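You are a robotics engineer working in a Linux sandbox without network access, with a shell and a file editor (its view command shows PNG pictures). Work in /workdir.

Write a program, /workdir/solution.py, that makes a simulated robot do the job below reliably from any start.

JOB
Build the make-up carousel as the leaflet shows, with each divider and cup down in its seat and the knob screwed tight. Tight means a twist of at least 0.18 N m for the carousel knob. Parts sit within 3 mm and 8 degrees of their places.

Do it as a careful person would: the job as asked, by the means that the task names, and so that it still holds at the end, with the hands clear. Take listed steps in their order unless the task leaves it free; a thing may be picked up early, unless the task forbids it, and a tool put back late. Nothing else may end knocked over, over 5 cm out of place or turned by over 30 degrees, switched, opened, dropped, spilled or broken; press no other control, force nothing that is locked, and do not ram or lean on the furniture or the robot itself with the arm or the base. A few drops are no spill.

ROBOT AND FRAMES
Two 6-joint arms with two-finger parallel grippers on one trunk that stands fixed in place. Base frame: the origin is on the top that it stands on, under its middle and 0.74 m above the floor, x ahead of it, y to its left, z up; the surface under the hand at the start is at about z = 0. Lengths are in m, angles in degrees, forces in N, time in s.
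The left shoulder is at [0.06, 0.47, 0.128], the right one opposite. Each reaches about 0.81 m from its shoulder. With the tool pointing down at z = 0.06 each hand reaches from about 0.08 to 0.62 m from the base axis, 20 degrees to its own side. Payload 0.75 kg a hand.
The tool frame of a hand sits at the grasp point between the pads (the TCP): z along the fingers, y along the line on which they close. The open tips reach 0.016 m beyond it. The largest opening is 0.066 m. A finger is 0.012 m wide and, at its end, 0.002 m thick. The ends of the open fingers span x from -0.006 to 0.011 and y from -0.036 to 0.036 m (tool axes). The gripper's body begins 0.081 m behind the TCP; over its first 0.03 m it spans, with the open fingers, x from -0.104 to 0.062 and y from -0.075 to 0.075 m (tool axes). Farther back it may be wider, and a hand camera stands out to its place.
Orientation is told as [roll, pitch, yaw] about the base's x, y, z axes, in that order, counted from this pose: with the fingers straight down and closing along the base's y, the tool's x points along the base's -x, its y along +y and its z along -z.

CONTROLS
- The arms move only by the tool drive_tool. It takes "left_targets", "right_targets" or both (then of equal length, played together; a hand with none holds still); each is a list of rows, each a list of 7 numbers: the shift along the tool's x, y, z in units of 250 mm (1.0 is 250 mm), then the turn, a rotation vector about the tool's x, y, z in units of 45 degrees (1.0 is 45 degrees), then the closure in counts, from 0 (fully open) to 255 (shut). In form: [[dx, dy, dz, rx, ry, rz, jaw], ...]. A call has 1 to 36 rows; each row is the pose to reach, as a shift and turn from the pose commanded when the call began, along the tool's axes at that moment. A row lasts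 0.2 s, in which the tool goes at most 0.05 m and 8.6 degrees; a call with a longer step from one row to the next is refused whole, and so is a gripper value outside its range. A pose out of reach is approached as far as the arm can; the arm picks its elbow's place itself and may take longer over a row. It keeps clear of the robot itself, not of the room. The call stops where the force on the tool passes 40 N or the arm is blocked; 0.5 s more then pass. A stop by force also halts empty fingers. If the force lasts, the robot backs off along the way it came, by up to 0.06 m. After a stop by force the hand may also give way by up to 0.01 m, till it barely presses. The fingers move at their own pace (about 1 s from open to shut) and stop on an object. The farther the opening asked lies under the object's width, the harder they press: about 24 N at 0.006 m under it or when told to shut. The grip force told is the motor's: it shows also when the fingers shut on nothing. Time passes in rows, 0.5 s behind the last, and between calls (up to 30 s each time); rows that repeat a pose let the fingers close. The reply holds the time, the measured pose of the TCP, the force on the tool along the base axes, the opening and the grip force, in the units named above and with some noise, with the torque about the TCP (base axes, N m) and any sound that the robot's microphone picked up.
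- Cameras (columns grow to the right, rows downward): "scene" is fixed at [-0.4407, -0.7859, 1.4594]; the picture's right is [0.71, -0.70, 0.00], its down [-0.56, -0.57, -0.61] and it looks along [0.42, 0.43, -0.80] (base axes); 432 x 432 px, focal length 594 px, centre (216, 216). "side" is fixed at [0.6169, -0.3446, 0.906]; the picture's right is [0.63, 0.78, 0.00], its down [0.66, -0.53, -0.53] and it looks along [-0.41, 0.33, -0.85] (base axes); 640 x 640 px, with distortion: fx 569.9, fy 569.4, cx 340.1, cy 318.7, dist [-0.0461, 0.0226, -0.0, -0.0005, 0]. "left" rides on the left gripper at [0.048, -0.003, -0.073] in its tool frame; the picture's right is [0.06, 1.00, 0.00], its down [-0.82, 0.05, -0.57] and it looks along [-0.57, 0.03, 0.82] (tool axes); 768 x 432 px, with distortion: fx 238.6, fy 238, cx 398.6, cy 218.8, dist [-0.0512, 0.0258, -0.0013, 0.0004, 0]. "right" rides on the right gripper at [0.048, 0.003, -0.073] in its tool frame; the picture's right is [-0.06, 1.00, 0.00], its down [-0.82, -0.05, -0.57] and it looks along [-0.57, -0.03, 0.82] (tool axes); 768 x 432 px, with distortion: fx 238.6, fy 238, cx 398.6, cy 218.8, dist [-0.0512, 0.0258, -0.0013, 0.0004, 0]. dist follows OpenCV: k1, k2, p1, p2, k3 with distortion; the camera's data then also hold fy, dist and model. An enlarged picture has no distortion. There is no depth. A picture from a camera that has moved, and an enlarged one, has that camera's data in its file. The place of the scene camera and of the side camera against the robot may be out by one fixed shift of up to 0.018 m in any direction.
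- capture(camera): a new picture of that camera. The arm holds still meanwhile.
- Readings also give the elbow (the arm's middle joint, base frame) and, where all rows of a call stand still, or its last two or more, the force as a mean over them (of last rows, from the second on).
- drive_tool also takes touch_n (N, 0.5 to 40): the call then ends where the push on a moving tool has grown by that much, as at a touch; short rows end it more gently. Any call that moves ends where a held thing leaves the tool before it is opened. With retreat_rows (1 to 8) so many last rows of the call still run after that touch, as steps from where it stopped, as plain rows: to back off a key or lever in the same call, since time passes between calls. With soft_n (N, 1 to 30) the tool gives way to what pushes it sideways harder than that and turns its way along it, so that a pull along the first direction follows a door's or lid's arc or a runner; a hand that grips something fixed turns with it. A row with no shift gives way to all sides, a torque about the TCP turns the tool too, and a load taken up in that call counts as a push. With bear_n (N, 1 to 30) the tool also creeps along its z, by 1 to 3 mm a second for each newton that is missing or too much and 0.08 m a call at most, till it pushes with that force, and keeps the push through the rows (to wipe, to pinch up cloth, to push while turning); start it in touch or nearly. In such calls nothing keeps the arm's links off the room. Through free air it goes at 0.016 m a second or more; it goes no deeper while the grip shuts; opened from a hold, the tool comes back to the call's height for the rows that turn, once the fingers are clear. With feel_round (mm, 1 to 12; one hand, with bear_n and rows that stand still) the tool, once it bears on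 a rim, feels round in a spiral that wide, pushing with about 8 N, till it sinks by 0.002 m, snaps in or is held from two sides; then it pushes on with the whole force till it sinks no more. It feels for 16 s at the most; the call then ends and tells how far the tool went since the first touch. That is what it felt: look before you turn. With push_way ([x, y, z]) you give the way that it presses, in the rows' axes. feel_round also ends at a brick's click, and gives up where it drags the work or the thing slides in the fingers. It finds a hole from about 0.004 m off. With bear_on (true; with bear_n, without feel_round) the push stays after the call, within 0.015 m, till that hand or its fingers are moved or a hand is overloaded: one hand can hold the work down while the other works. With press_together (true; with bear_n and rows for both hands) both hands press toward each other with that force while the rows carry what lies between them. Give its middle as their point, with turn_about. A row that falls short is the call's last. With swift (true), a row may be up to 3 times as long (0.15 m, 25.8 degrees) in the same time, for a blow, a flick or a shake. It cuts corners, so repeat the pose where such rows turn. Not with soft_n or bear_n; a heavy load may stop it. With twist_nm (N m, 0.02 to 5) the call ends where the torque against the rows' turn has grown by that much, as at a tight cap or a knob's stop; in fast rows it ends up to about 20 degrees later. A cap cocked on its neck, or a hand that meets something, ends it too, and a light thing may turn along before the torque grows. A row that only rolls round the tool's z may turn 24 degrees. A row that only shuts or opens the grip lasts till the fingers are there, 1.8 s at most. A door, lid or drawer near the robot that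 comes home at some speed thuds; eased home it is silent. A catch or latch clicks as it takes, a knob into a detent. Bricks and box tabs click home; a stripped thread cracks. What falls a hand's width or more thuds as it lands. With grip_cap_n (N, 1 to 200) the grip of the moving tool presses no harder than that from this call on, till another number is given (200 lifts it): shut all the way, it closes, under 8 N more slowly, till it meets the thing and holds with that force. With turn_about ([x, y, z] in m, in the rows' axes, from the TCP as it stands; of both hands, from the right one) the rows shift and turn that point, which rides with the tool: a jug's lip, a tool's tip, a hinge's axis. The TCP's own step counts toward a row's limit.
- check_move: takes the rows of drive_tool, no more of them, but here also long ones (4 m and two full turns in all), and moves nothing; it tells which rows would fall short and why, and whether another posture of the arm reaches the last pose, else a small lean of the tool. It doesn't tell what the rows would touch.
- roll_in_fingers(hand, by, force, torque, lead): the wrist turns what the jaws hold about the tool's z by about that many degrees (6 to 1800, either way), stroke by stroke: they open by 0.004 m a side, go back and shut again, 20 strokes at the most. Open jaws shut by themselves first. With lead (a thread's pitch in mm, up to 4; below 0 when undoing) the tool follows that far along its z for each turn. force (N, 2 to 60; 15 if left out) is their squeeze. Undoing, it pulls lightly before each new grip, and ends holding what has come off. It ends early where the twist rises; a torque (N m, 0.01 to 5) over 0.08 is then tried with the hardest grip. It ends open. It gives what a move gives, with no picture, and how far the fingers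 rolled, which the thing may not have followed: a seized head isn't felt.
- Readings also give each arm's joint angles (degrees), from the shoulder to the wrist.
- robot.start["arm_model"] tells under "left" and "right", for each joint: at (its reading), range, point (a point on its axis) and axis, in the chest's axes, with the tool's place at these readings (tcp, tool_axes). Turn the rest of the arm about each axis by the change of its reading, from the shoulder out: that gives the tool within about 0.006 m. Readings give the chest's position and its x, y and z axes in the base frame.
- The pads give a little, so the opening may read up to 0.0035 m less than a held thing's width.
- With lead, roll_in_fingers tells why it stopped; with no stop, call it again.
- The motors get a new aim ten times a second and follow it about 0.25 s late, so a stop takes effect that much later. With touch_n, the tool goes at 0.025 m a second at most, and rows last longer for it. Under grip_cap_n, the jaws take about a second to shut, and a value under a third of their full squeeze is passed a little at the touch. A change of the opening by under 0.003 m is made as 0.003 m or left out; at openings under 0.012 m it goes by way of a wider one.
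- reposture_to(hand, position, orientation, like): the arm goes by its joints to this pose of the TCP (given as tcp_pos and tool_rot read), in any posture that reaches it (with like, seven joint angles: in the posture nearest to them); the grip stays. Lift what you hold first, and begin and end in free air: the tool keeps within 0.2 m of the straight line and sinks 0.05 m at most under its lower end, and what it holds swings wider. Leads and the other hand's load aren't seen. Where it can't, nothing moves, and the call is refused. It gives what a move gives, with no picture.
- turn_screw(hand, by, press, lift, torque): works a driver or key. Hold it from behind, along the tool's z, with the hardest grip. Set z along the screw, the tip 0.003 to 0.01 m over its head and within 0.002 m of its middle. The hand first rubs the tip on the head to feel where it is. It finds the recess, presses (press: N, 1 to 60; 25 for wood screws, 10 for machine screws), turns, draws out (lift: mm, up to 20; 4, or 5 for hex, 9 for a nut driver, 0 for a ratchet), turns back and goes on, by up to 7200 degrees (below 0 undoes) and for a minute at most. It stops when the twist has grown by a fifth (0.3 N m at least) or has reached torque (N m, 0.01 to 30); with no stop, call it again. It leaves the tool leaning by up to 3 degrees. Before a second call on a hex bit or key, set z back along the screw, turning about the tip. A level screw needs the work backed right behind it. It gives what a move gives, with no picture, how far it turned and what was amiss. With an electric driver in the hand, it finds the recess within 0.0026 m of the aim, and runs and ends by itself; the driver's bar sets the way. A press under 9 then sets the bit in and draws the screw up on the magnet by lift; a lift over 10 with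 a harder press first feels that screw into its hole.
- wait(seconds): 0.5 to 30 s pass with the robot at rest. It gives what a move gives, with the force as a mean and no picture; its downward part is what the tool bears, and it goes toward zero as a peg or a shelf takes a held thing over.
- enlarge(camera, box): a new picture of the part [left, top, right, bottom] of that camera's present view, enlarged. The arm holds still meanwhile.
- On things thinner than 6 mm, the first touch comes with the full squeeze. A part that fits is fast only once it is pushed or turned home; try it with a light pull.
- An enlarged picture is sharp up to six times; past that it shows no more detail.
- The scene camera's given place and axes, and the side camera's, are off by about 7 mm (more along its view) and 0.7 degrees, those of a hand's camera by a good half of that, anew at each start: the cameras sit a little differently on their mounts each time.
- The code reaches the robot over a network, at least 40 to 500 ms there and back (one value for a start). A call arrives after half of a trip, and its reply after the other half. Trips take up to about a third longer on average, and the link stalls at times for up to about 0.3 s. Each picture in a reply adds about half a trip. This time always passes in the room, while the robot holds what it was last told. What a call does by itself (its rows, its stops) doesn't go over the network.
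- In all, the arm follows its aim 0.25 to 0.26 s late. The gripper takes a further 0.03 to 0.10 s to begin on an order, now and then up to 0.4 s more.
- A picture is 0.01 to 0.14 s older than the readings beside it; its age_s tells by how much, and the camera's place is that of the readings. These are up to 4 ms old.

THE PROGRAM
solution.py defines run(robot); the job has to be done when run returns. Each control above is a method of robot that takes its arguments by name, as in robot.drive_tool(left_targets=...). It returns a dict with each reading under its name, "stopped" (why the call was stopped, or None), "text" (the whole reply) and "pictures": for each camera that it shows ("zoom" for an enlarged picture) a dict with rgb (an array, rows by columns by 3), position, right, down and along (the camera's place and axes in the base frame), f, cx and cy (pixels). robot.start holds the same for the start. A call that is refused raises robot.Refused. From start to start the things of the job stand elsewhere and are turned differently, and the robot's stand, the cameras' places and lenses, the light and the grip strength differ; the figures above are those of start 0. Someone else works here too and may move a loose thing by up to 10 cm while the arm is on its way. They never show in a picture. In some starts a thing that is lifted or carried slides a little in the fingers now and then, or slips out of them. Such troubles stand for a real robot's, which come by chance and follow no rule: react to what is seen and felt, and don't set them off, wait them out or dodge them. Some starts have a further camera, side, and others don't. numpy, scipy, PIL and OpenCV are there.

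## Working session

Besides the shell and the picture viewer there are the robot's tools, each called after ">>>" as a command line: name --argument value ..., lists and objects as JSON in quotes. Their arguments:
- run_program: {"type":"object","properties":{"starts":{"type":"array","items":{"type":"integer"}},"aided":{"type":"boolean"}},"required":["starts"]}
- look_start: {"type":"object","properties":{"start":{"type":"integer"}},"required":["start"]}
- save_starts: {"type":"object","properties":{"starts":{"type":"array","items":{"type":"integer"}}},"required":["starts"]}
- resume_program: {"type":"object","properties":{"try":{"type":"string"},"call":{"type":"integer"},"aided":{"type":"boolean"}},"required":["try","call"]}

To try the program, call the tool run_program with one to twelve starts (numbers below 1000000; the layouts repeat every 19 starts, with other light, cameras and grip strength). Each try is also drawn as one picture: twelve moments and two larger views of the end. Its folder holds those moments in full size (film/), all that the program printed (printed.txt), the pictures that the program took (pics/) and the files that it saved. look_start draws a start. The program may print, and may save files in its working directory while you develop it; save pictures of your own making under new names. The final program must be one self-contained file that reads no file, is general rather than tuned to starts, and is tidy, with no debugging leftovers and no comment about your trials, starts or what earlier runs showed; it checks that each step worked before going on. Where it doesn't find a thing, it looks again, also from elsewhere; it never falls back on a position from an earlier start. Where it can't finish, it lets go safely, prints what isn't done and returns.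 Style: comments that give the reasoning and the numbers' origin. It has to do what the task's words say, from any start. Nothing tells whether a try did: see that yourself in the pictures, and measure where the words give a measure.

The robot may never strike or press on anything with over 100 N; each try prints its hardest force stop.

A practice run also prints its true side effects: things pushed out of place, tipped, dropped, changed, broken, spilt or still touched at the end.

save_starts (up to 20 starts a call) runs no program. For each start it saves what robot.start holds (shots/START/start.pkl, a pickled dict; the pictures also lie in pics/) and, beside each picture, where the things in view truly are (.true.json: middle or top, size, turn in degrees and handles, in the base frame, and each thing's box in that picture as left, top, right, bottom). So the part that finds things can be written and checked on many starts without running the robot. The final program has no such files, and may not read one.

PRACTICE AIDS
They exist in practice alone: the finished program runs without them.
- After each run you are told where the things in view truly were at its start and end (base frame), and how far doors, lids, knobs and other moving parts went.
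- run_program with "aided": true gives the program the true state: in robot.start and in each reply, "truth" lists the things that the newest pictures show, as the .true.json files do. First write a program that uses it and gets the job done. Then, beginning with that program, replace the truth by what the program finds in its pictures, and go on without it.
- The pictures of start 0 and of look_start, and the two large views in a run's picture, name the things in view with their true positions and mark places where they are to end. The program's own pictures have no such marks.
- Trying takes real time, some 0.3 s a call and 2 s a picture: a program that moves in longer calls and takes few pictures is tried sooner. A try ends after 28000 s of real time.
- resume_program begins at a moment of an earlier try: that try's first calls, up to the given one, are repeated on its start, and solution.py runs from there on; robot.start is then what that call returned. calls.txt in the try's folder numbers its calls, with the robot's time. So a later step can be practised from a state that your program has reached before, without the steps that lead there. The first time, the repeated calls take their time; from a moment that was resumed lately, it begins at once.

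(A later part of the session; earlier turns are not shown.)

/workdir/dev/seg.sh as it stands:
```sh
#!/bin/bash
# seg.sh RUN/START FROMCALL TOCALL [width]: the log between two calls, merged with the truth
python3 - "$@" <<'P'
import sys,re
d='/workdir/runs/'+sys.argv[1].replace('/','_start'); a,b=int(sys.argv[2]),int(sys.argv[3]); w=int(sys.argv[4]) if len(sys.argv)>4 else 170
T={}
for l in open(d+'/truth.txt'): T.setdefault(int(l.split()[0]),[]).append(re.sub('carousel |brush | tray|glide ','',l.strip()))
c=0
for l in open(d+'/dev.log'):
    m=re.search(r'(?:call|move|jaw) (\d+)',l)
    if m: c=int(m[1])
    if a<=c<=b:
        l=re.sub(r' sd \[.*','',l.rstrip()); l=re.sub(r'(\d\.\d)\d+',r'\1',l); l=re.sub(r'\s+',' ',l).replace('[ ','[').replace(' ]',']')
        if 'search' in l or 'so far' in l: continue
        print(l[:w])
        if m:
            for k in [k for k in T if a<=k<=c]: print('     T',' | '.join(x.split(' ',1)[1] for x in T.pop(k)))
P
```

```bash
cd /workdir; cat src/7_job.py; cat src/6_arm.py
```

```text
# ---------------------------------------------------------------------------
# Getting to know the arms and the table
# ---------------------------------------------------------------------------

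KIT = {'foot': 1, 'turntable': 1, 'cup tray': 1, 'cup': 4, 'dish': 1, 'knob': 1, 'divider': 4,
       'ring': 1, 'sleeve': 2}
POST_TOP = 170.0  # nothing on the table is higher, so above it a hand may move unseeing
UNSURE = spread(8, 5, 10, 10)
CONFIRMED = 1.1   # the trust in a part that has fitted in two pictures
# Pictures of these spots, each some 300 mm across, cover the work area.
SPOTS = [(200, -330), (150, -130), (300, -200), (440, -90), (300, -20),
         (430, 90), (260, 130), (220, 250), (220, 380), (400, -380), (400, 380), (110, 100)]
# The cells of a map of the work area, at half the pegs' height.
CELL = 3
MAP = np.moveaxis(np.mgrid[0:520:CELL, -560:560:CELL, BOARD + 4:BOARD + 5][..., 0], 0, -1)


class Bench:
    """Both arms and all parts: finds the parts, and keeps track of them."""

    def __init__(self, robot):
        self.robot, self.scene = robot, Scene()
        self.left, self.right = (Arm(self.scene, robot, side) for side in ('left', 'right'))
        self.kit = {kind: [Part(self.scene, kind) for _ in range(count)]
                    for kind, count in KIT.items()}
        self.foot, self.turntable, self.tray, self.dish, self.knob = (
            self.kit[kind][0] for kind in ('foot', 'turntable', 'cup tray', 'dish', 'knob'))
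        self.clutter = np.full(MAP.shape[:2], 0.25)  # 0 is bare, 1 an edge; unseen lies between

    def park(self, arm):
        home = shift(300, 0.72 * arm.shoulder[1, 3], 260)
        if norm(arm.tool.place()[:3, 3] - home[:3, 3]) > 20:
            arm.travel(home @ arm.attitude(home[:3, 3], 0, 10 * DEG))

    def outline(self, camera, parts):
        """Points that bound these parts, with room for how unsure they are from this camera."""
        points = []
        for part in parts:
            doubt = 2.5 * np.sqrt(np.diag(self.scene.expect(camera, part)[1])[:3].max()) + 3
            corners = part.shape.hull.corners
            outward = corners - part.shape.middle
            points.append(apply(part.place(),
                                corners + doubt * outward / norm(outward, axis=1)[:, None]))
        return np.concatenate(points)

    def other(self, arm):
        return self.right if arm is self.left else self.left

    def nearer(self, point):
        return self.left if point[1] > 0 else self.right

    def clashes(self, shape, T):
        """The parts that one more at T would lie in."""
        return [part for part in self.scene.known()
                if part.shape.hull.distance(apply(inv(part.place()) @ T, [shape.middle]))[0] < 7
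                or shape.hull.distance(apply(inv(T), [part.middle()]))[0] < 7]

    def discover(self, view, kind):
        """Seeks parts of a kind all over the picture. Better fits oust poorer ones."""
        shape = SHAPES[kind]
        for score, T in view.search(kind):
            place = view.camera.place() @ T
            clashing = self.clashes(shape, place)
            part = min(self.kit[kind], key=lambda part: (part not in clashing, part.trust))
            if clashing:  # it may be the same part, lying otherwise than was thought
                better = (clashing == [part] and part.parent is None and score > part.score
                          and abs(place[:3, 2] @ part.T[:3, 2]) < 0.9)
            else:
                better = score > part.trust
            if (better and score > GOOD_FIT + 0.05 and in_work_area(apply(place, shape.middle))
                    and abs(apply(place, shape.cloud)[:, 2].min() - 3) < 25):
                part.reset(None, place, UNSURE)
                part.trust = 0
                view.take(part, T, score)

    def calibrate(self, arm, part):
        """Learns the arm's errors from several sides of a big part that lies level on a board."""
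        side = np.sign(arm.shoulder[1, 3])
        for x, y in 2 * [(370, 260), (330, 130), (330, 380), (220, 260), (430, 200)]:
            arm.travel(arm.viewpoint(np.array([x, side * y, 0]), 400, floor=POST_TOP))
            view = arm.look()
            self.discover(view, part.kind)
            if part.T is not None:
                if self.circle(arm, part, [(arm.q, view.measurement)]):
                    return
                part.lose()
        raise Trouble(f'the {part.kind} is not to be found')

    def circle(self, arm, part, log):
        """Adds views from all round to the log. False if the part has been moved meanwhile."""
        side = np.sign(arm.shoulder[1, 3])
        for swing, tilt in (0, 5), (45, 20), (-45, 10), (-30, 35), (75, 5), (10, 40), (-75, 20):
            self.replay(arm, part, log)
            T = arm.viewpoint(apply(part.place(), [0, 0, 25]), 300, side * swing * DEG, tilt * DEG,
                              floor=POST_TOP - 15)
            if T is not None:
                arm.travel(T)
                view = arm.look(self.outline(arm.camera, [part]))
                if not view.track(part) or view.surprised:
                    return False
                log.append((arm.q, view.measurement))
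        self.replay(arm, part, log)
        return True

    def replay(self, arm, part, log):
        """Errors of several degrees are not small: the filter starts over from its best guess."""
        now = arm.q
        for _ in range(2):
            for frame in arm.base, arm.joints, arm.tool, arm.camera:
                frame.reset(frame.parent, frame.T, frame.sigma)
            level = shift(*part.T[:2, 3], BOARD) @ turn('z', bearing(part.T[:, 0]))
            part.reset(None, level, spread(50, 0.2, 0.05, 20))
            for q, measurement in log:
                arm.arrive(q)
                self.scene.update(arm.camera, part, *measurement)
        arm.arrive(now)

    def note_clutter(self, view):
        """Maps the edges that show between the parts: pegs, rails and the boards' borders."""
        points = apply(inv(view.camera.place()), MAP)
        shown = view.inside(view.project(points))
        shown[shown] = view.unobstructed(points[shown])
        shown = cv2.erode(shown.astype(np.uint8), np.ones((3, 3))) > 0
        columns, rows = view.project(points[shown]).astype(int).T
        edges = cv2.blur(np.max(view.directions, 0), (5, 5))[rows, columns]
        self.clutter[shown] += 0.7 * (edges - self.clutter[shown])

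    def clutter_at(self, points):
        cells = np.round((points[:, :2] - MAP[0, 0, :2]) / CELL).astype(int)
        rows, columns = np.clip(cells, 0, np.array(self.clutter.shape) - 1).T
        return np.sort(self.clutter[rows, columns])[-4:].mean()

    def scan(self, spot, swing, distance):
        """Looks down at a spot: checks the loose parts that show there, and seeks lost ones."""
        arm = self.nearer(spot)
        self.park(self.other(arm))
        T = arm.viewpoint(spot, distance, swing, 5 * DEG, floor=90)
        if T is None:
            return
        arm.travel(T)
        view = arm.look(spot + 0.45 * distance * np.r_[np.eye(3)[:2], -np.eye(3)[:2]])
        sought = [kind for kind in KIT if min(part.trust for part in self.kit[kind]) < CONFIRMED]
        for part in self.scene.known():
            shown = view.coverage(part.shape, self.scene.expect(arm.camera, part)[0], part)
            if part.parent is None and shown > 0.6 and not view.track(part) and shown > 0.8:
                part.lose()
                sought += [part.kind] * (part.kind not in sought)
        for kind in sought:
            self.discover(view, kind)
        self.note_clutter(view)

    def survey(self, needed):
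        """Seeks lost parts till each has been seen a second time, from elsewhere.

        What isn't found is left till its kind is needed: other parts may be hiding it till then.
        """
        def doubtful():
            return [part for part in self.scene.parts if part.trust < CONFIRMED
                    and (not part.given_up or part.kind in ('foot', needed))]

        for swing in np.array([0, 45, -45, 20, -20]) * DEG:
            for spot in [part.last_place for part in doubtful() if part.last_place is not None]:
                self.scan(spot * [1, 1, 0], swing, 300)
            for x, y in SPOTS:
                if any(part.trust < GOOD_FIT + 0.15 for part in doubtful()):
                    self.scan(np.array([x, y, 0]), swing, 300)
            for aside in np.array([50, -50]) * DEG:
                for part in doubtful():
                    if 0 < part.trust < CONFIRMED:
                        self.scan(part.middle(), swing + aside, 230)
        for part in doubtful():
            part.given_up = True
        for kind in 'foot', needed:
            if not any(part.is_known() and part.seat is None for part in self.kit[kind]):
                raise Trouble(f'no {kind} is to be found')

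    def observe(self, arm, parts):
        view = arm.look(self.outline(arm.camera, parts))
        return [view.track(part) for part in parts]

    def find_carousel(self):
        """Looks at the carousel from above. If it has been pushed or moved, it is sought widely."""
        top = next((part for part in (self.tray, self.turntable) if part.seat), self.foot)
        arm = min(self.scene.arms, key=lambda arm: (arm.held is not None,
                                                    arm is not self.nearer(top.middle())))
        self.park(self.other(arm))
        for doubt, swing in (3, 0), (3, 40), (50, -40), (0, 0):
            self.foot.loosen(spread(doubt, 0, 0, 0))
            T = arm.viewpoint(top.middle(), 330, swing * DEG, floor=POST_TOP + 20)
            if T is not None:
                arm.travel(T)
                if self.observe(arm, [top])[0]:
                    return
        top.lose()
        if top.is_known():
            raise Trouble('the carousel is not to be found')

# ---------------------------------------------------------------------------
# Moving an arm
# ---------------------------------------------------------------------------

# Within the joints' ranges, and away from a straight elbow or wrist, where control is poor.
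JOINT_LOW = np.array([-170, -85, 20, -130, 14, -165]) * DEG
JOINT_HIGH = np.array([170, 78, 156, 130, 122, 165]) * DEG
JOINT_END = np.array([173, 80, 162, 173, 124, 173]) * DEG  # just short of the ranges' ends
ROW_SHIFT, ROW_TURN = 22.0, 4.5 * DEG  # under half a row's limit, leaving room for the lead
PEG_TOP = BOARD + 10                   # the pegs and rails on the boards
OVER_SMALL_PARTS = BOARD + 64
# How far each joint stays behind its aim for friction, measured in slow moves to and fro.
FRICTION = np.array([0.1, 0.5, 0.25, 0.1, 0.15, 0.1]) * DEG
SHOULDER_STEP = np.array([0, 0.2, 0, 0, 0, 0]) * DEG
TOUCH = 7.5  # N upward; going down through free air, friction alone reads up to 5 N
# The robot keeps the hand's rail and camera about so far from the axis of the arm's own base.
RAIL_BERTH, CAMERA_BERTH = 98.0, 82.0
CAMERA_MOUNT = {'left': (47.8, -2.8, -72.9), 'right': (47.8, 2.8, -72.9)}
POLE = np.array([(45 * np.cos(a), 45 * np.sin(a), z)
                 for a in np.arange(-4, 5) * 22 * DEG for z in range(0, 420, 15)])


class Trouble(Exception):
    """A step went wrong in a way that calls for a fresh look and another go."""


def read_pose(reply, side):
    rotation = Rotation.from_euler('xyz', reply[side + '_tool_rot'], degrees=True).as_matrix()
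    return pose(1000 * np.array(reply[side + '_tcp_pos']), rotation) @ FINGERS_DOWN


def distance_between(A, B):
    """The shift and the turn from one pose to another, as two magnitudes."""
    v = to_vector(inv(A) @ B)
    return norm(v[:3]), norm(v[3:])


def margin(q):
    """How far the joints are from the nearest of their limits."""
    return min((q - JOINT_LOW).min(), (JOINT_HIGH - q).min())


class Arm:
    """One arm. Its joint angles q are those that the motors read; tool poses are the true ones."""

    def __init__(self, scene, robot, side):
        self.scene, self.robot, self.side = scene, robot, side
        self.shoulder = pose(SHOULDER[side])
        self.command = read_pose(robot.start, side)
        self.lens = robot.start['pictures'][side]
        self.mount = pose(CAMERA_MOUNT[side], (inv(self.command) @ camera_pose(self.lens))[:3, :3])
        self.skews = []  # how far the camera's place in each picture was from that by the readings
        # The errors to learn: the base's seat, the joints' zeros and the camera's mount, sized by
        # the robot's description, and a small rest that changes with the posture.
        self.base = Frame(scene, None, self.shoulder, spread(4, 1.5, 0.4, 0.1))
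        self.joints = Joints(scene, self.base, np.array([1.3, 0.6, 0.6, 3.5, 1.2, 4]) * DEG)
        self.tool = Frame(scene, self.joints, IDENTITY, spread(0.25, 0.25, 0.08, 0.08))
        self.camera = Frame(scene, self.tool, self.mount, spread(3.5, 3.5, 0.45, 0.45))
        self.jaw, self.held = 0, None
        self.failures = []  # tool poses at which something went wrong
        self.reply = robot.start
        self.read(robot.start)
        self.last_seen = self.q
        self.forget_aim()
        scene.arms.append(self)

    @property
    def q(self):
        return self.joints.q

    def read(self, reply):
        self.joints.set(inverse(inv(self.shoulder) @ read_pose(reply, self.side)))
        self.gap = 1000 * reply[self.side + '_finger_gap']

    def pose_at(self, q):
        return self.base.T @ forward(q + self.joints.offsets) @ self.tool.T

    def solve(self, T):
        return inverse(inv(self.base.T) @ T @ inv(self.tool.T)) - self.joints.offsets

    def heading(self, point):
        """The direction from the shoulder to a point."""
        return bearing(point - self.shoulder[:3, 3])

    def drive(self, aims, **options):
        """Sends tool poses, as the motors count them, as rows. True if they all ran."""
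        for first in range(0, len(aims), 36):
            chunk = aims[first:first + 36]
            rows = [(to_vector(inv(self.command) @ T) / np.repeat([250, 45 * DEG], 3)).tolist()
                    + [self.jaw] for T in chunk]
            try:
                self.reply = self.robot.drive_tool(**{self.side + '_targets': rows}, **options)
            except self.robot.Refused as refusal:
                self.forget_aim()
                raise Trouble(f'a move was refused: {refusal}')
            self.command = chunk[-1]
            for arm in self.scene.arms:
                arm.read(self.reply)
            if self.reply['stopped'] or any('out of reach' in key for key in self.reply):
                self.command = read_pose(self.reply, self.side)
                self.forget_aim()
                return False
        return True

    def forget_aim(self):
        self.wanted, self.lead, self.bias = self.q, np.zeros(6), np.zeros(6)

    def follow(self, path, gain=0.5, **options):
        """Goes through joint positions, leading each joint by its friction and its past error.

        False if it ends early at the twist that the options ask for.
        """
        if not self.touches():
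            self.bias = np.clip(self.bias + gain * (self.wanted - self.q), -2 * DEG, 2 * DEG)
        aims = []
        for q in path:
            far, wide = distance_between(forward(self.wanted), forward(q))
            count = int(max(far / ROW_SHIFT, wide / ROW_TURN, abs(q - self.wanted).max() / ROW_TURN))
            # The lead swings over gradually: a joint that hardly has to move must not be jerked.
            self.lead = np.clip(self.lead + 4 * (q - self.wanted), -FRICTION, FRICTION)
            aims += [self.shoulder @ forward(between + self.lead + self.bias)
                     for between in np.linspace(self.wanted, q, count + 2)[1:]]
            self.wanted = q
        # After a long way the arm needs two more rows to come to rest.
        through = self.drive(aims + aims[-1:] * 2 * (len(aims) > 1), **options)
        if self.held and not self.grips(self.held):
            raise Trouble(f'the {self.held.kind} has slipped out')
        if not through and 'torque' not in str(self.reply['stopped']):
            raise Trouble(f'the {self.side} arm: {self.reply["stopped"] or "out of reach"}')
        return through

    def grips(self, part):
        return self.gap > 0.4 * GRIPS[part.kind][0]

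    def tip(self, T):
        """Where the load's underside, or else the TCP, is with the tool at T."""
        return (T @ self.held.T if self.held else T)[:3, 3]

    def error(self):
        return self.tip(self.tool.place()) - self.tip(self.aim())

    def touches(self):
        return self.reply[self.side + '_force'][2] > TOUCH

    def aim(self):
        """The tool pose that the arm was last sent to."""
        return self.pose_at(self.wanted)

    def line(self, T, start=None, step=15):
        """Joint positions on the straight way to the tool pose T, as far as the joints go."""
        start = self.aim() if start is None else start
        way = to_vector(inv(start) @ T)
        count = 1 + int(max(norm(way[:3]) / step, norm(way[3:]) / (3 * DEG)))
        path = [self.solve(start @ from_vector(way * k / count)) for k in range(count + 1)]
        return list(np.clip(np.unwrap(path, axis=0)[1:], -JOINT_END, JOINT_END))

    def go(self, T):
        self.follow(self.line(T))

    def creep(self, T, step):
        """Goes down to T in short steps, each correcting the last. False at a touch."""
        if (abs(self.solve(T)) > JOINT_END).any():
            raise Trouble(f'the {self.side} arm does not reach')
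        for q in self.line(T, step=step):
            self.follow([q])
            if self.touches() or self.error()[2] > 9:
                return False
        return True

    def settle(self, T, within):
        """Corrects until the readings are within so many mm of T, sideways."""
        for _ in range(6):
            self.go(T)
            if norm(self.error()[:2]) < within or self.touches():
                break

    def enter(self, T):
        """Takes the load's tip down through its place at T within some 0.5 mm. False at a touch.

        The joints stick, and then slip by 1 or 2 mm. So it corrects sideways till it happens to be
        in line, and then lowers by the shoulder alone, with the other joints slack and so at rest.
        """
        down = self.tip(self.pose_at(self.solve(T) + SHOULDER_STEP)) - self.tip(T)
        for tries in range(60):
            miss = self.tip(self.tool.place()) - self.tip(T)
            height = miss[2]
            miss -= down * height / down[2]
            if height < -3:
                self.wanted, self.bias = self.q, self.bias + self.wanted - self.q
                return True
            if height > 0.5 and norm(miss) > 0.6 + 0.02 * tries:
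                miss[2] = min(0, height - 2)
                self.follow([self.solve(shift(*-0.7 * miss) @ self.aim())], gain=0)
            else:
                self.lead[SHOULDER_STEP == 0] = 0
                self.follow([self.wanted + SHOULDER_STEP], gain=0)
            if self.touches() or norm(self.error()) > 9:
                break
        return False

    def relax(self, bias):
        """Goes back to the corrections that suited free air, so as to push on nothing."""
        self.forget_aim()
        self.bias = bias
        self.follow([self.q])

    def open_to(self, gap):
        """The fingers' counts run from 0 at the full opening to 255 when shut."""
        self.jaw = float(np.clip(255 * (1 - gap / OPEN), 0, 255))
        self.drive([self.command] * 2)

    def obstacles(self, but=(), other_hand=True):
        """Points on all that this hand must stay clear of."""
        points = [apply(part.place(), part.shape.cloud)
                  for part in self.scene.known(but=[self.held, *but])]
        for other in self.scene.arms:
            if other is not self and other_hand:
                points += [apply(other.tool.place(), body.cloud + offset)
                           for body, offset in hand_bodies(other.gap)]
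        return np.vstack(points + [POLE])

    def clearance(self, T, points, gap, load=None, floor=PEG_TOP):
        """The least distance of the hand at T, and of its load, from points and surroundings.

        A lower floor than the pegs' tops counts for the fingers alone. The leaflet rises from
        x = 500 and leans away from the robot.
        """
        points = apply(inv(T), points)
        points = points[norm(points - [0, 0, -50], axis=1) < (240 if load else 160)]
        base = apply(inv(T) @ self.shoulder, np.linspace((0, 0, 0), (0, 0, -128), 9))
        least = min(40, HAND_BODY[0].distance(base).min() - RAIL_BERTH,
                    HAND_CAMERA.distance(base).min() - CAMERA_BERTH)
        for body, offset in hand_bodies(gap):
            x, _, z = apply(T, body.corners + offset).T
            least = min(least, z.min() - (floor if offset.any() else max(floor, PEG_TOP)),
                        (510 + 0.4 * z - x).min(), body.distance(points - offset).min(initial=40))
        if load:
            hull = load.shape.hull
            least = min(least, apply(T @ load.T, hull.corners)[:, 2].min() - floor,
                        hull.distance(apply(inv(load.T), points)).min(initial=least))
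        return least

    def raised(self, q, height):
        """The posture q with the tool lifted to `height`, drawn in as far as the reach asks."""
        T = self.pose_at(q)
        T[2, 3] = max(T[2, 3], height)
        inward = self.shoulder[:2, 3] - T[:2, 3]
        while self.solve(T)[2] < min(q[2], 28 * DEG) - 1e-3:
            T[:2, 3] += 3 * inward / norm(inward)
        return np.clip(self.solve(T), -JOINT_END, JOINT_END)

    def travel(self, T):
        """Goes to T: up, across and down, no higher than it takes to pass 15 mm clear of all."""
        points, goal = self.obstacles(), self.solve(T)

        def room(q):
            return self.clearance(self.pose_at(q), points, self.gap, self.held)

        wanted = min(15, room(self.q) - 2, room(goal) - 2)
        lowest, best = min(self.aim()[2, 3], T[2, 3]), (-np.inf, None)
        if norm(self.aim()[:2, 3] - T[:2, 3]) > 40:  # small parts may have been moved unseen
            lowest = max(lowest, OVER_SMALL_PARTS + (TIP if self.held is None else 60))
        for height in lowest + np.arange(0, 260, 20):
            above_start, above_goal = self.raised(self.wanted, height), self.raised(goal, height)
            count = 2 + int(abs(above_goal - above_start).max() / (2.2 * DEG))
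            across = list(np.linspace(above_start, above_goal, count))
            path = (self.line(self.pose_at(above_start)) + across[1:]
                    + self.line(T, self.pose_at(above_goal)))
            # Only near its ends may the way be as narrow as it is there.
            spare = np.inf
            for k, q in enumerate(path):
                spare = min(spare, room(q) - min(15, wanted + 4 * min(k, len(path) - 1 - k)))
                if spare < best[0]:
                    break
            best = max(best, (spare, path), key=lambda option: option[0])
            if spare >= 0:
                break
        if min(best[0] + 15, room(goal)) < -5:  # the bodies are drawn some millimetres too large
            raise Trouble(f'the {self.side} hand has no free way')
        self.follow(best[1])

    def look(self, points=None):
        """A picture, enlarged to what it takes to show these points, or all above the fingers."""
        box = np.array([[96.0, 0], [700, 340]])
        if points is not None:
            seen = apply(inv(self.camera.place()), points)
            flat = seen[:, :2] / np.maximum(seen[:, 2:], 10)
            flat = flat * (1 + self.lens['dist'][0] * np.minimum((flat**2).sum(1), 1))[:, None]
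            pixels = np.clip(flat * self.lens['f'] + [self.lens['cx'], self.lens['cy']],
                             0, [768, 432])
            # The picture comes back as 16 : 9, and sharp up to six times.
            rows = np.clip(max(np.ptp(pixels, axis=0) * [9 / 16, 1]) + 12, 80, 432)
            half = np.array([8 / 9, 0.5]) * rows
            middle = np.clip((pixels.min(0) + pixels.max(0)) / 2, half, [768, 432] - half)
            box = np.array([middle - half, middle + half])
        reply = self.robot.enlarge(camera=self.side, box=box.round().astype(int).ravel().tolist())
        picture = reply['pictures']['zoom']
        # The arm creeps on a little after a reading, so the picture tells the posture better. The
        # places in the pictures are off by a steady millimetre or so against the readings.
        tool = inv(self.shoulder) @ camera_pose(picture) @ inv(self.mount)
        self.skews.append((tool - forward(self.q))[:3, 3])
        self.arrive(inverse(shift(*-np.mean(self.skews, 0)) @ tool))
        return View(self, picture)

    def arrive(self, q):
        """Sets the posture of a picture. The unmodelled rest fades over some 25 degrees of it."""
        kept = np.exp(-norm(q - self.last_seen) / (25 * DEG))
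        self.joints.set(q)
        self.last_seen = q
        self.tool.T = from_vector(kept * to_vector(self.tool.T))
        self.scene.covariance[self.tool.slots] *= kept
        self.scene.covariance[:, self.tool.slots] *= kept
        self.tool.loosen(self.tool.sigma * np.sqrt(1 - kept**2))

    def attitude(self, point, swing, tilt):
        """A tool orientation, swung from the direction to the point and tilted outward."""
        return turn('z', self.heading(point) + swing) @ turn('y', -tilt) @ FINGERS_DOWN

    def viewpoint(self, point, distance, swing=0.0, tilt=15 * DEG, floor=PEG_TOP):
        """A free pose near the given one from which the point shows well clear of the fingers."""
        points = self.obstacles()
        # The part of the picture above the fingertips lies about 12 degrees off the tool's z.
        sight = np.array([-np.sin(12 * DEG), 0, np.cos(12 * DEG)])
        changes = itertools.product((0, 30, 60, 110), (0, 20, -20, 45, -45), (0, 10, -10, 20, 35))
        for farther, aside, flatter in sorted(changes, key=lambda c: c[0] + abs(c[1]) + abs(c[2])):
            T = self.attitude(point, swing + aside * DEG, tilt + flatter * DEG)
            T[:3, 3] = point - T[:3, :3] @ (sight * (distance + farther) + self.mount[:3, 3])
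            if (margin(self.solve(T)) > 0
                    and self.clearance(T, points, self.gap, self.held, floor) > 18):
                return T
        return None
```

```bash
cd /workdir; grep -n "TROUBLE\|==" runs/040_start66/dev.log | head -80; cat dev/s.sh
```

```text
176:== fetch dish left [446.  10.   7.] tilt 20 q [-55.  57.  49.  17.  60. -46.]
207:== set down call 99
230:== mount ring call 121
231:== fetch ring left [258. 142.  10.] tilt 0 q [-59.  27.  99.   2.  54.  32.]
256:== insert ring in hand [-1.68  0.17 -1.38 -0.18 -0.23 -0.  ]
320:== mount turntable call 179
321:== fetch turntable left [381. 266.  79.] tilt 20 q [-40.   8. 104.  18.  55. -50.]
347:== insert turntable in hand [-1.56  0.12 -2.5   0.13 -0.46 -0.01]
407:== mount sleeve call 239
408:== fetch sleeve right [ 328. -158.   22.] tilt 20 q [ 44.  22. 105.  18.  40. -54.]
436:== insert sleeve in hand [ 0.22  0.07 -1.45  0.07  0.19  0.23]
527:== mount divider call 320
528:== fetch divider left [225. 269.  35.] tilt 20 q [-67.  -3. 131.  28.  48. -86.]
558:== insert divider in hand [ 0.35  0.15 -1.75  0.11  1.1  -0.12]
634:== spin turntable -90 call 391
668:== mount divider call 423
669:== fetch divider left [227. 219.  35.] tilt 20 q [-70.   6. 121.  27.  50. -88.]
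694:== insert divider in hand [-0.61  0.12 -1.45  0.06  0.02 -0.06]
777:== spin turntable -90 call 494
809:== mount divider call 524
810:== fetch divider left [222. 319.  35.] tilt 10 q [-51.  -9. 134.  12.  51. -59.]
837:== insert divider in hand [-0.8   0.07 -1.83  0.09  0.35 -0.07]
920:== spin turntable -90 call 598
953:== mount divider call 629
954:== fetch divider left [220. 369.  36.] tilt 10 q [-45. -21. 142.  15.  50. -55.]
981:== insert divider in hand [-0.58  0.05  0.17  0.09  1.14 -0.07]
1064:== mount cup tray call 699
1065:== fetch cup tray right [ 410. -257.   16.] tilt 20 q [ 23.  27. 100.  22.  49. -82.]
1075:!! TROUBLE the cup tray has been moved
1082:== mount cup tray call 710
1094:== fetch cup tray right [ 392. -180.   16.] tilt 20 q [ 34.  30.  95.  21.  48. -72.]
1127:== insert cup tray in hand [ 0.38 -0.02 -1.29  0.18  0.17 -0.12]
1230:== mount sleeve call 791
1231:== fetch sleeve right [ 157. -186.   11.] tilt 70 q [ 58.  21. 111.  18.  60.  52.]
1266:== insert sleeve in hand [-0.3   0.05 -0.95 -0.04  4.76  0.04]
1525:!! TROUBLE the sleeve does not go in
1532:== mount sleeve call 934
1533:== insert sleeve in hand [-0.25  0.17 -0.66 -0.05  4.85 -0.1 ]
1797:!! TROUBLE the sleeve does not go in
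1804:== mount sleeve call 1056
1805:== insert sleeve in hand [-0.2   0.19 -0.8   0.29  4.81 -0.07]
2056:!! TROUBLE the sleeve does not go in
2063:== mount sleeve call 1191
2064:== insert sleeve in hand [-0.11  0.23 -0.88  0.46  4.83 -0.04]
2324:!! TROUBLE the sleeve does not go in
2331:== mount sleeve call 1311
2332:== insert sleeve in hand [-0.11  0.27 -0.6   0.36  4.77 -0.31]
2597:!! TROUBLE the sleeve does not go in
2604:== mount sleeve call 1440
2605:== insert sleeve in hand [-0.39  0.47 -1.09  0.62 -1.88  0.09]
2718:== mount cup call 1497
2719:== fetch cup right [ 238. -176.   29.] tilt 20 q [ 59.   8. 122.  -1.  31.  -0.]
2745:== insert cup in hand [ 0.06  0.23 -0.16 -0.03 -0.21  0.01]
2854:== mount cup call 1562
2855:== fetch cup right [ 304. -253.   28.] tilt 20 q [ 42.   5. 126.   0.  31.  -5.]
2881:== insert cup in hand [-1.42 -0.07 -1.04  0.   -0.35 -0.  ]
2992:== mount cup call 1627
2993:== fetch cup left [197. -74.  28.] tilt 20 q [-77.  43.  68.   4.  49.  -7.]
3020:== insert cup in hand [-1.42 -0.04 -0.88  0.03 -0.68 -0.01]
3142:== mount cup call 1689
3143:== fetch cup right [ 184. -348.   27.] tilt 30 q [ 40.  -3. 132.   2.  65.  11.]
3170:== insert cup in hand [-0.87  0.34 -2.09 -1.35  0.18 -0.78]
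3554:== mount dish call 1864
3555:== fetch dish right [130. 140.   8.] tilt 20 q [83. 56. 51.  1. 54. -8.]
3582:== insert dish in hand [ 0.78 -0.03 -1.62  0.01  0.05  0.06]
3668:== spin dish 26 call 1935
3698:== mount knob call 1959
3699:== fetch knob right [486. -87.  21.] tilt 20 q [ 50.  59.  43. -23.  76.  87.]
3726:== insert knob in hand [ 1.43 -0.03 -2.65 -0.63  0.17  0.23]
3807:== fasten call 2024
3879:== stroke 2071 False 0.1 q [-59.  45.  36.   1.  99. 146.] [ 0.1   0.28 -0.22]
3888:== stroke 2079 False 0.1 q [-59.  45.  36.   1. 100. 146.] [ 0.03  0.08 -1.04]
3897:== stroke 2087 False 0.1 q [-59.  45.  36.   1. 100. 146.] [-0.01  0.02 -1.78]
3906:== stroke 2095 False 0.1 q [-59.  45.  37.   1.  99. 147.] [-0.03  0.02 -2.56]
3916:== stroke 2104 False 0.1 q [-59.  45.  37.   1.  99. 146.] [-0.08 -0.01 -3.49]
3930:== stroke 2117 False 0.1 q [-59.  45.  36.   1. 100. 147.] [-0.09 -0.02 -4.27]
3944:== stroke 2130 False 0.1 q [-59.  45.  37.   1.  99. 147.] [-0.05 -0.01 -5.14]
3957:== stroke 2139 True 0.1 q [-59.  45.  38.   1.  98. -48.] [-0.11  0.   -5.86]
3968:== stroke 2145 True 0.24 q [-59.  45.  37.   1.  98.  14.] [-0.1   0.   -6.21]
3979:== built call 2153
#!/bin/bash
# s.sh RUN/START FROM TO [width] : a compact segment of the log
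/workdir/dev/seg.sh $1 $2 $3 400 | grep -v "^-- view" | sed -E 's/^ move //; s/ n=[0-9]+ at / /; s/ gap [0-9.]+//; s/-0\.0?([] ])/0\1/g; s/([[ ])0\.0?([] ])/\10\2/g; s/ left / L /; s/ right / R /; s/, /,/g; s/^ +T /  T /; s/ tilt / t/g; s/ yaw / y/g; s/\.0( |$)/\1/g' | cut -c1-${4:-130}
```

```bash
cd /workdir; cat src/5_view.py; cat src/3_filter.py
```

```text
# ---------------------------------------------------------------------------
# Following and finding parts in a hand camera's picture
# ---------------------------------------------------------------------------

BOARD = 6.0        # thickness of the boards that most parts stand on
GOOD_FIT = 0.55    # a right fit has 0.7 to 0.95 of its samples on edges, a wrong one under 0.5
SURE_FIT = 0.68
SURPRISE = 40      # chi-square (6 degrees of freedom) beyond which a part has moved
SHAPE_SLACK, MOVED = spread(0.4, 0.4, 0.3, 0.3), spread(5, 5, 5, 5)
# Fixed random directions, to try a fit from several sides of an uncertain pose.
SCATTER = np.random.default_rng(0).normal(size=(24, 6))


def colour_mask(rgb, colour):
    """Grey, cream and wood lie on one line of hues; pink and green lie off it, gold beyond."""
    level = np.log(rgb + 6)
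    yellow = level[..., 1] - level[..., 2]
    red = level[..., 0] - level[..., 1] - yellow / 2
    if colour == 'pink':
        return (red > 0.13) & (yellow < 0.3)
    if colour == 'green':
        return (red < -0.13) & (level[..., 1] > level[..., 0] + 0.05)
    if colour == 'gold':
        return yellow > 0.56
    return (abs(red) < 0.13) & (yellow < (0.25 if colour == 'dark' else 0.36))


def resting(shape, T):
    """T moved so that the part lies on z = 0, with its middle over the origin."""
    x, y, _ = apply(T, shape.middle)
    return shift(-x, -y, -apply(T, shape.cloud)[:, 2].min()) @ T


@functools.cache
def rest_poses(kind):
    """The ways in which a part may lie: upright, leaning on a board's edge, or fallen over."""
    shape = SHAPES[kind]
    period = 360 // shape.symmetry if shape.symmetry else 1
    attitudes = [(0, 0, yaw) for yaw in range(0, period, 15)]
    if kind not in ('foot', 'divider'):
        attitudes += itertools.product(range(0, 360, 60), [15 if shape.radius < 30 else 8],
                                       range(0, period, 23))
    fallen = {'sleeve': (180, 90, 68), 'cup': (360, 90), 'knob': (360, 76)}
    span, *tilts = fallen.get(kind, (0,))
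    attitudes += itertools.product(range(0, span, 18), tilts, [0])
    poses = [turn('z', way * DEG) @ turn('y', tilt * DEG) @ turn('z', yaw * DEG)
             for way, tilt, yaw in attitudes]
    if kind == 'divider':
        poses += [turn('z', yaw * DEG) @ turn('x', 90 * DEG) for yaw in range(0, 180, 15)]
    return [resting(shape, T) for T in poses]


def in_work_area(points):
    """The stretch of table before the robot and short of the leaflet, which shows parts too."""
    return (points[..., 0] > 0) & (points[..., 0] < 520) & (abs(points[..., 1]) < 560)


class View(Image):
    """A picture of an arm's camera. It must be used up before that arm moves on."""

    def __init__(self, arm, picture):
        super().__init__(picture)
        self.arm, self.scene, self.camera = arm, arm.scene, arm.camera
        self.masks = {}

    def unobstructed(self, points, own=None):
        """Which points show: in the picture, and behind no hand and no part but `own`."""
        free = self.inside(self.project(points)) & (points[:, 2] > 20)
        to_camera = inv(self.camera.place())
        rays = points / norm(points, axis=1)[:, None]
        for part in self.scene.known(but=[own]):
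            T = to_camera @ part.place()
            middle = apply(T, part.shape.middle)
            near = free & (norm(np.cross(rays, middle), axis=1) < part.shape.reach)
            if near.any():
                free[near] = ~part.shape.hides(apply(inv(T), points[near]), inv(T)[:3, 3])
        for arm in self.scene.arms:
            T = inv(to_camera @ arm.tool.place())
            bodies = finger_bodies(arm.gap) if arm is self.arm else hand_bodies(arm.gap)
            for body, offset in bodies:
                free &= ~body.hides(apply(T, points) - offset, T[:3, 3] - offset, grow=0.7)
        return free

    def visible(self, shape, T, own=None):
        samples, place = shape.samples(inv(T)[:3, 3]), self.camera.place() @ T
        if shape is SHAPES['divider'] and place[2, 3] < 20 and lean(place) < 30 * DEG:
            samples = samples[samples[:, 0, 2] > 10]  # the rails on its board hide the rest
        return samples[self.unobstructed(apply(T, samples[:, 0]), own)]

    def coverage(self, shape, T, own=None):
        """The share of the part's near side that nothing else hides."""
        return self.unobstructed(apply(T, shape.samples(inv(T)[:3, 3])[:, 0]), own).mean()

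    def colour_share(self, shape, T):
        """How much of the part's visible surface has the part's colour."""
        eye, mask = inv(T)[:3, 3], self.mask(shape.colour)
        if shape.colour == 'cream':
            heights = apply(self.camera.place() @ T, shape.cloud)[:, 2]
            points = shape.cloud[heights > heights.max() - 4]
            mask = cv2.dilate(mask.astype(np.uint8), np.ones((5, 5)))
        else:
            points = 0.85 * shape.cloud[::1 + len(shape.cloud) // 120] + 0.15 * shape.middle
            points = points[shape.hides(eye + 1.5 * (points - eye), eye, grow=0)]
        points = apply(T, points)
        points = points[self.unobstructed(points * (1 - 5 / norm(eye)))]
        columns, rows = self.project(points).round().astype(int).T
        return mask[rows, columns].sum() / (len(points) + 1)

    def mask(self, colour):
        if colour not in self.masks:
            self.masks[colour] = colour_mask(self.rgb, colour)
            if colour == 'cream':  # facing up, it has far more blue than table or wood round it
                blue = self.rgb[..., 2]
                half = int(np.clip(10 * self.f / self.camera.place()[2, 3], 10, 40))
                around = cv2.medianBlur(blue[::4, ::4].astype(np.uint8), 2 * half + 1)
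                self.masks[colour] &= blue > 1.22 * cv2.resize(around, self.size) + 3
        return self.masks[colour]

    def scale(self, shape, T):
        """Pixels per mm at the part."""
        return self.f / max(apply(T, shape.middle)[2], 40)

    def refine(self, shape, T, expected, covariance, reach, own=None):
        """Fits from T, narrowing down from `reach` px. Gives a score (0..1) and the pose."""
        information = inv(covariance)
        for reaches in [reach * 0.65**k for k in range(8) if reach * 0.65**k > 3.5], [3, 2], None:
            samples = self.visible(shape, T, own)
            if len(samples) < 20:
                return 0, T
            if reaches is not None:
                T = self.fit(samples, T, expected, information, reaches)
        # A few samples match by chance more easily than many.
        return self.support(samples, T) * len(samples) / (len(samples) + 8), T

    def match(self, part, expected, covariance):
        """The best fit of a part near its expected pose."""
        shape = part.shape
        samples = self.visible(shape, expected, part)
        if len(samples) < 20:
            return None, expected
        poses = [expected @ from_vector(v) for v in SCATTER @ np.linalg.cholesky(covariance).T]
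        pixels = self.project(np.array([apply(T, samples[:, 0]) for T in poses]))
        doubt = np.sqrt(pixels.var(0).sum(1).mean())
        cell = int(np.clip(doubt / 5, 1, 6))
        slid = sorted((self.slide(samples, T, cell, min(2 * doubt, 14 * cell))
                       for T in [expected] + poses), key=lambda result: -result[0])
        fits = [self.refine(shape, T, expected, covariance, reach, part)
                for T, reach in [(expected, min(2 + 2 * doubt, 10)), (slid[0][1], 3 + 3 * cell)]
                + [(T, 2 + 2 * cell) for _, T in slid[1:3]]]

        def merit(result):
            miss = to_vector(inv(expected) @ result[1])
            return result[0] - 0.002 * miss @ np.linalg.solve(covariance, miss)
        return max(fits, key=merit)

    def measure(self, part, T):
        """The equations of the fit at T, weakened for errors that all its samples share."""
        samples = self.visible(part.shape, T, part)
        A, b = self.equations(samples[:, 0], self.find_edges(samples, T, 2), T, 1)
        # The shapes are good to 0.15 mm. An error in size reads as one in distance.
        size = np.sqrt(samples[:, 0].var(0).sum())
        depth = inv(T)[:3, 3] * 0.1 / size
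        shared = np.diag(np.r_[np.full(3, 0.15), np.full(3, 0.1 / size + 0.03 * DEG)]**2)
        shared[:3, :3] += np.outer(depth, depth)
        weaken = inv(np.eye(6) + A @ shared)
        return T, weaken @ A, weaken @ b

    def spun(self, part, T):
        """T turned about its axis to where the part matches best."""
        turns = (T @ turn('z', angle) for angle in np.arange(-45, 45, 2) * DEG)
        views = ((self.visible(part.shape, T, part), T) for T in turns)
        return max((self.slide(samples, T, 2, 2) for samples, T in views if len(samples)),
                   key=lambda result: result[0], default=(0, T))[1]

    def track(self, part):
        """Updates a known part. True: seen. False: not where it should be. None: out of sight."""
        expected, covariance = self.scene.expect(self.camera, part)
        covariance += np.diag(SHAPE_SLACK**2)
        score, T = self.match(part, expected, covariance)
        if score is None:
            return None
        # A middling fit may be partly on the wrong edges, or the part has slid. A wider search
        # meets more false fits, the more so with few samples, and has to be clearly better.
        if score < SURE_FIT:
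            wide = 0, expected
            for _ in range(2):
                again = self.match(part, wide[1], covariance + part.play(MOVED))
                wide = again if (again[0] or 0) > wide[0] else wide
            samples = len(self.visible(part.shape, wide[1], part))
            distant = part.is_held() and part.parent is not self.arm.tool
            if wide[0] > max(score, SURE_FIT if distant else GOOD_FIT) + 0.05 + 3 / (samples + 1):
                score, T = wide
        # The long round rim of a tray gives a middling fit however the tray is turned.
        if score < SURE_FIT + 0.08 and part.kind in ('turntable', 'cup tray') and not part.is_held():
            again = self.match(part, self.spun(part, T), covariance + part.play(MOVED / 5))
            if (again[0] or 0) > max(score, GOOD_FIT) + 0.08:
                score, T = again
        if score > GOOD_FIT:
            self.take(part, T, score)
        return score > GOOD_FIT

    def take(self, part, T, score):
        self.measurement = self.measure(part, T)
        self.surprised = not self.scene.update(self.camera, part, *self.measurement, SURPRISE)
        if self.surprised:
            part.loosen(MOVED)
            self.scene.update(self.camera, part, *self.measurement)
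        part.trust, part.score = part.trust + score, score

    def seeds(self, shape, count):
        """Places in the room, at the part's height, that show its colour and edges all round."""
        camera = self.camera.place()
        pixels = np.mgrid[4:self.size[0]:4, 4:self.size[1]:4].reshape(2, -1).T
        rays = np.c_[(pixels - self.centre) / self.f, np.ones(len(pixels))]
        height = min(shape.height / 2, 20) + BOARD / 2
        depth = (camera[2, 3] - height) / np.maximum(-rays @ camera[2, :3], 0.3)
        places = apply(camera, rays * depth[:, None])
        radius = shape.radius * self.f / depth

        def window_mean(layer, size):
            total = cv2.integral(layer.astype(np.float32))
            (x0, y0), (x1, y1) = (np.clip(pixels + side * size[:, None], 0, self.size).astype(int).T
                                  for side in (-1, 1))
            return (total[y1, x1] - total[y0, x1] - total[y1, x0] + total[y0, x0]) / (2 * size)**2

        edges = [window_mean(layer, 1.4 * radius) * radius for layer in self.directions]
        cornered = np.minimum(edges[:4], edges[4:]).max(0)
        coloured = window_mean(self.mask(shape.colour), 0.7 * radius)
        coloured *= 3 if shape.colour == 'cream' else 1  # only its narrow top face counts
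        promise = coloured * np.minimum(cornered, 1.2) * (coloured > 0.25) * in_work_area(places)
        hopeful = np.flatnonzero(promise > 0.1)
        hopeful = hopeful[self.unobstructed((rays * depth[:, None])[hopeful])]
        found = []
        while len(hopeful) and len(found) < count:
            found.append(places[hopeful[promise[hopeful].argmax()]])
            hopeful = hopeful[norm(places[hopeful] - found[-1], axis=1) > shape.radius]
        return found

    def search(self, kind):
        """The fits of a whole part lying in any way anywhere in the picture, best first."""
        shape, to_camera = SHAPES[kind], inv(self.camera.place())
        guesses = []
        for x, y, _ in self.seeds(shape, 3 if shape.radius > 50 else 20):
            here = []
            for rest in rest_poses(kind):
                T = to_camera @ shift(x, y, BOARD / 2) @ rest
                radius = shape.radius * self.scale(shape, T)
                cell = int(np.clip(round(radius / 14), 1, 10))
                here.append((*self.slide(shape.samples(inv(T)[:3, 3]), T, cell, 0.8 * radius), cell))
            guesses += sorted(here, key=lambda guess: -guess[0])[:3]

        def credit(T):
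            # A fallen part has more ways to match by chance than a standing one.
            standing = abs((self.camera.place() @ T)[2, 2]) > 0.85
            return (min(1, self.colour_share(shape, T) / 0.6)
                    * min(1, self.coverage(shape, T) / 0.8) * (1 if standing else 0.9))

        fits = []
        for _, T, cell in sorted(guesses, key=lambda guess: -guess[0] * credit(guess[1]))[:24]:
            score, T = self.refine(shape, T, T, np.diag(spread(8, 8, 8, 10)**2), 3 + 2.5 * cell)
            fits.append((score * credit(T), T))
        return sorted(fits, key=lambda fit: -fit[0])

# ---------------------------------------------------------------------------
# What is where: one Kalman filter over the arms' errors and all parts' poses
# ---------------------------------------------------------------------------

class Scene:
    """Holds the frames, six unknowns each, and their joint covariance."""

    def __init__(self):
        self.frames, self.parts, self.arms = [], [], []
        self.covariance = np.zeros((0, 0))

    def enlist(self, frame):
        self.frames.append(frame)
        self.covariance = np.pad(self.covariance, (0, 6))
        return slice(len(self.covariance) - 6, len(self.covariance))

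    def known(self, but=()):
        return [part for part in self.parts if part.is_known() and part not in but]

    def relative(self, frame, other):
        """The pose of `other` in `frame`, and how the unknowns move it, in its own axes."""
        (A, moves_a), (B, moves_b) = frame.locate(), other.locate()
        return inv(A) @ B, adjoint(inv(B)) @ (moves_b - moves_a)

    def expect(self, camera, part):
        T, H = self.relative(camera, part)
        return T, H @ self.covariance @ H.T

    def update(self, camera, part, T, A, b, limit=np.inf):
        """Takes in the equations A x = b of a fit at T, unless they surprise beyond `limit`."""
        expected, H = self.relative(camera, part)
        PH = self.covariance @ H.T
        damping = inv(np.eye(6) + A @ H @ PH)
        push = damping @ (b + A @ to_vector(inv(expected) @ T))
        if push @ H @ PH @ push > limit:
            return False
        step = PH @ push
        self.covariance -= PH @ damping @ A @ PH.T
        self.covariance = (self.covariance + self.covariance.T) / 2
        for frame in self.frames:
            if frame.T is not None:
                frame.nudge(step[frame.slots])
        return True


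class Frame:
    """A pose T in a parent frame (None for the room), with its uncertainty in the scene."""

    def __init__(self, scene, parent, T, sigma):
        self.scene, self.slots = scene, scene.enlist(self)
        self.reset(parent, T, sigma)

    def reset(self, parent, T, sigma):
        """Forgets what was known of this frame."""
        self.parent, self.T, self.sigma = parent, T, sigma
        self.scene.covariance[self.slots] = self.scene.covariance[:, self.slots] = 0
        self.loosen(sigma)

    def play(self, sigma):
        """The covariance of an unseen move of about that size."""
        return np.diag(sigma**2)

    def loosen(self, sigma):
        self.scene.covariance[self.slots, self.slots] += self.play(sigma)

    def nudge(self, step):
        self.T = self.T @ from_vector(step)

    def is_known(self):
        return self.T is not None and (self.parent is None or self.parent.is_known())

    def place(self):
        """The pose in the room."""
        return self.T if self.parent is None else self.parent.place() @ self.T

    def locate(self):
        """The pose in the room, and the small motion that each unknown gives it."""
        if self.parent is None:
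            T, moves = self.T, np.zeros((6, len(self.scene.covariance)))
        else:
            T, moves = self.parent.locate()
            T = T @ self.T
        moves[:, self.slots] = adjoint(T)
        return T, moves


class Joints(Frame):
    """The arm from shoulder to tool. Its unknowns are the offsets of the six joints' readings."""

    def __init__(self, scene, base, sigma):
        super().__init__(scene, base, IDENTITY, sigma)
        self.offsets = self.q = np.zeros(6)

    def set(self, q):
        self.q, self.T = q, forward(q + self.offsets)

    def nudge(self, step):
        self.offsets = self.offsets + step
        self.set(self.q)

    def locate(self):
        base, moves = self.parent.locate()
        frames = joint_frames(self.q + self.offsets)
        moves[:, self.slots] = np.transpose([adjoint(base @ T)[:, 3 + 'xyz'.index(axis)]
                                             for T, axis in zip(frames, JOINT_AXES)])
        return base @ self.T, moves


class Part(Frame):
    """A part of the carousel. Its parent is the room, a tool, or the part that it sits on."""

    def __init__(self, scene, kind):
        self.kind, self.shape = kind, SHAPES[kind]
        super().__init__(scene, None, None, np.zeros(6))
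        self.trust = self.score = 0  # the sum of the scores of its fits, and the last of them
        self.last_place = self.seat = None
        self.given_up = False        # a search of the whole table has not brought it to light
        scene.parts.append(self)

    def is_held(self):
        return any(self.parent is arm.tool for arm in self.scene.arms)

    def play(self, sigma):
        ways = np.eye(6)
        if self.is_held():  # it can slide along the pads, and swing about the line between them
            ways = adjoint(inv(self.T)) * [1, 0.25, 1, 0.25, 1.4, 0.25]
        if not self.shape.symmetry:  # a round part's turn neither shows nor matters
            ways[5] = 0
        return ways * sigma**2 @ ways.T

    def lose(self):
        """Has the part sought anew, unless it is in the carousel, which is sought as a whole."""
        if self.seat is None and not any(part.parent is self for part in self.scene.parts):
            self.trust, self.last_place = 0, self.middle()
            self.reset(None, None, np.zeros(6))

    def middle(self):
        return apply(self.place(), self.shape.middle)

    def hand_over(self, parent, sigma):
        """Keeps the part where it is, but ties it to another parent."""
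        self.reset(parent, inv(parent.place()) @ self.place() if parent else self.place(), sigma)
```

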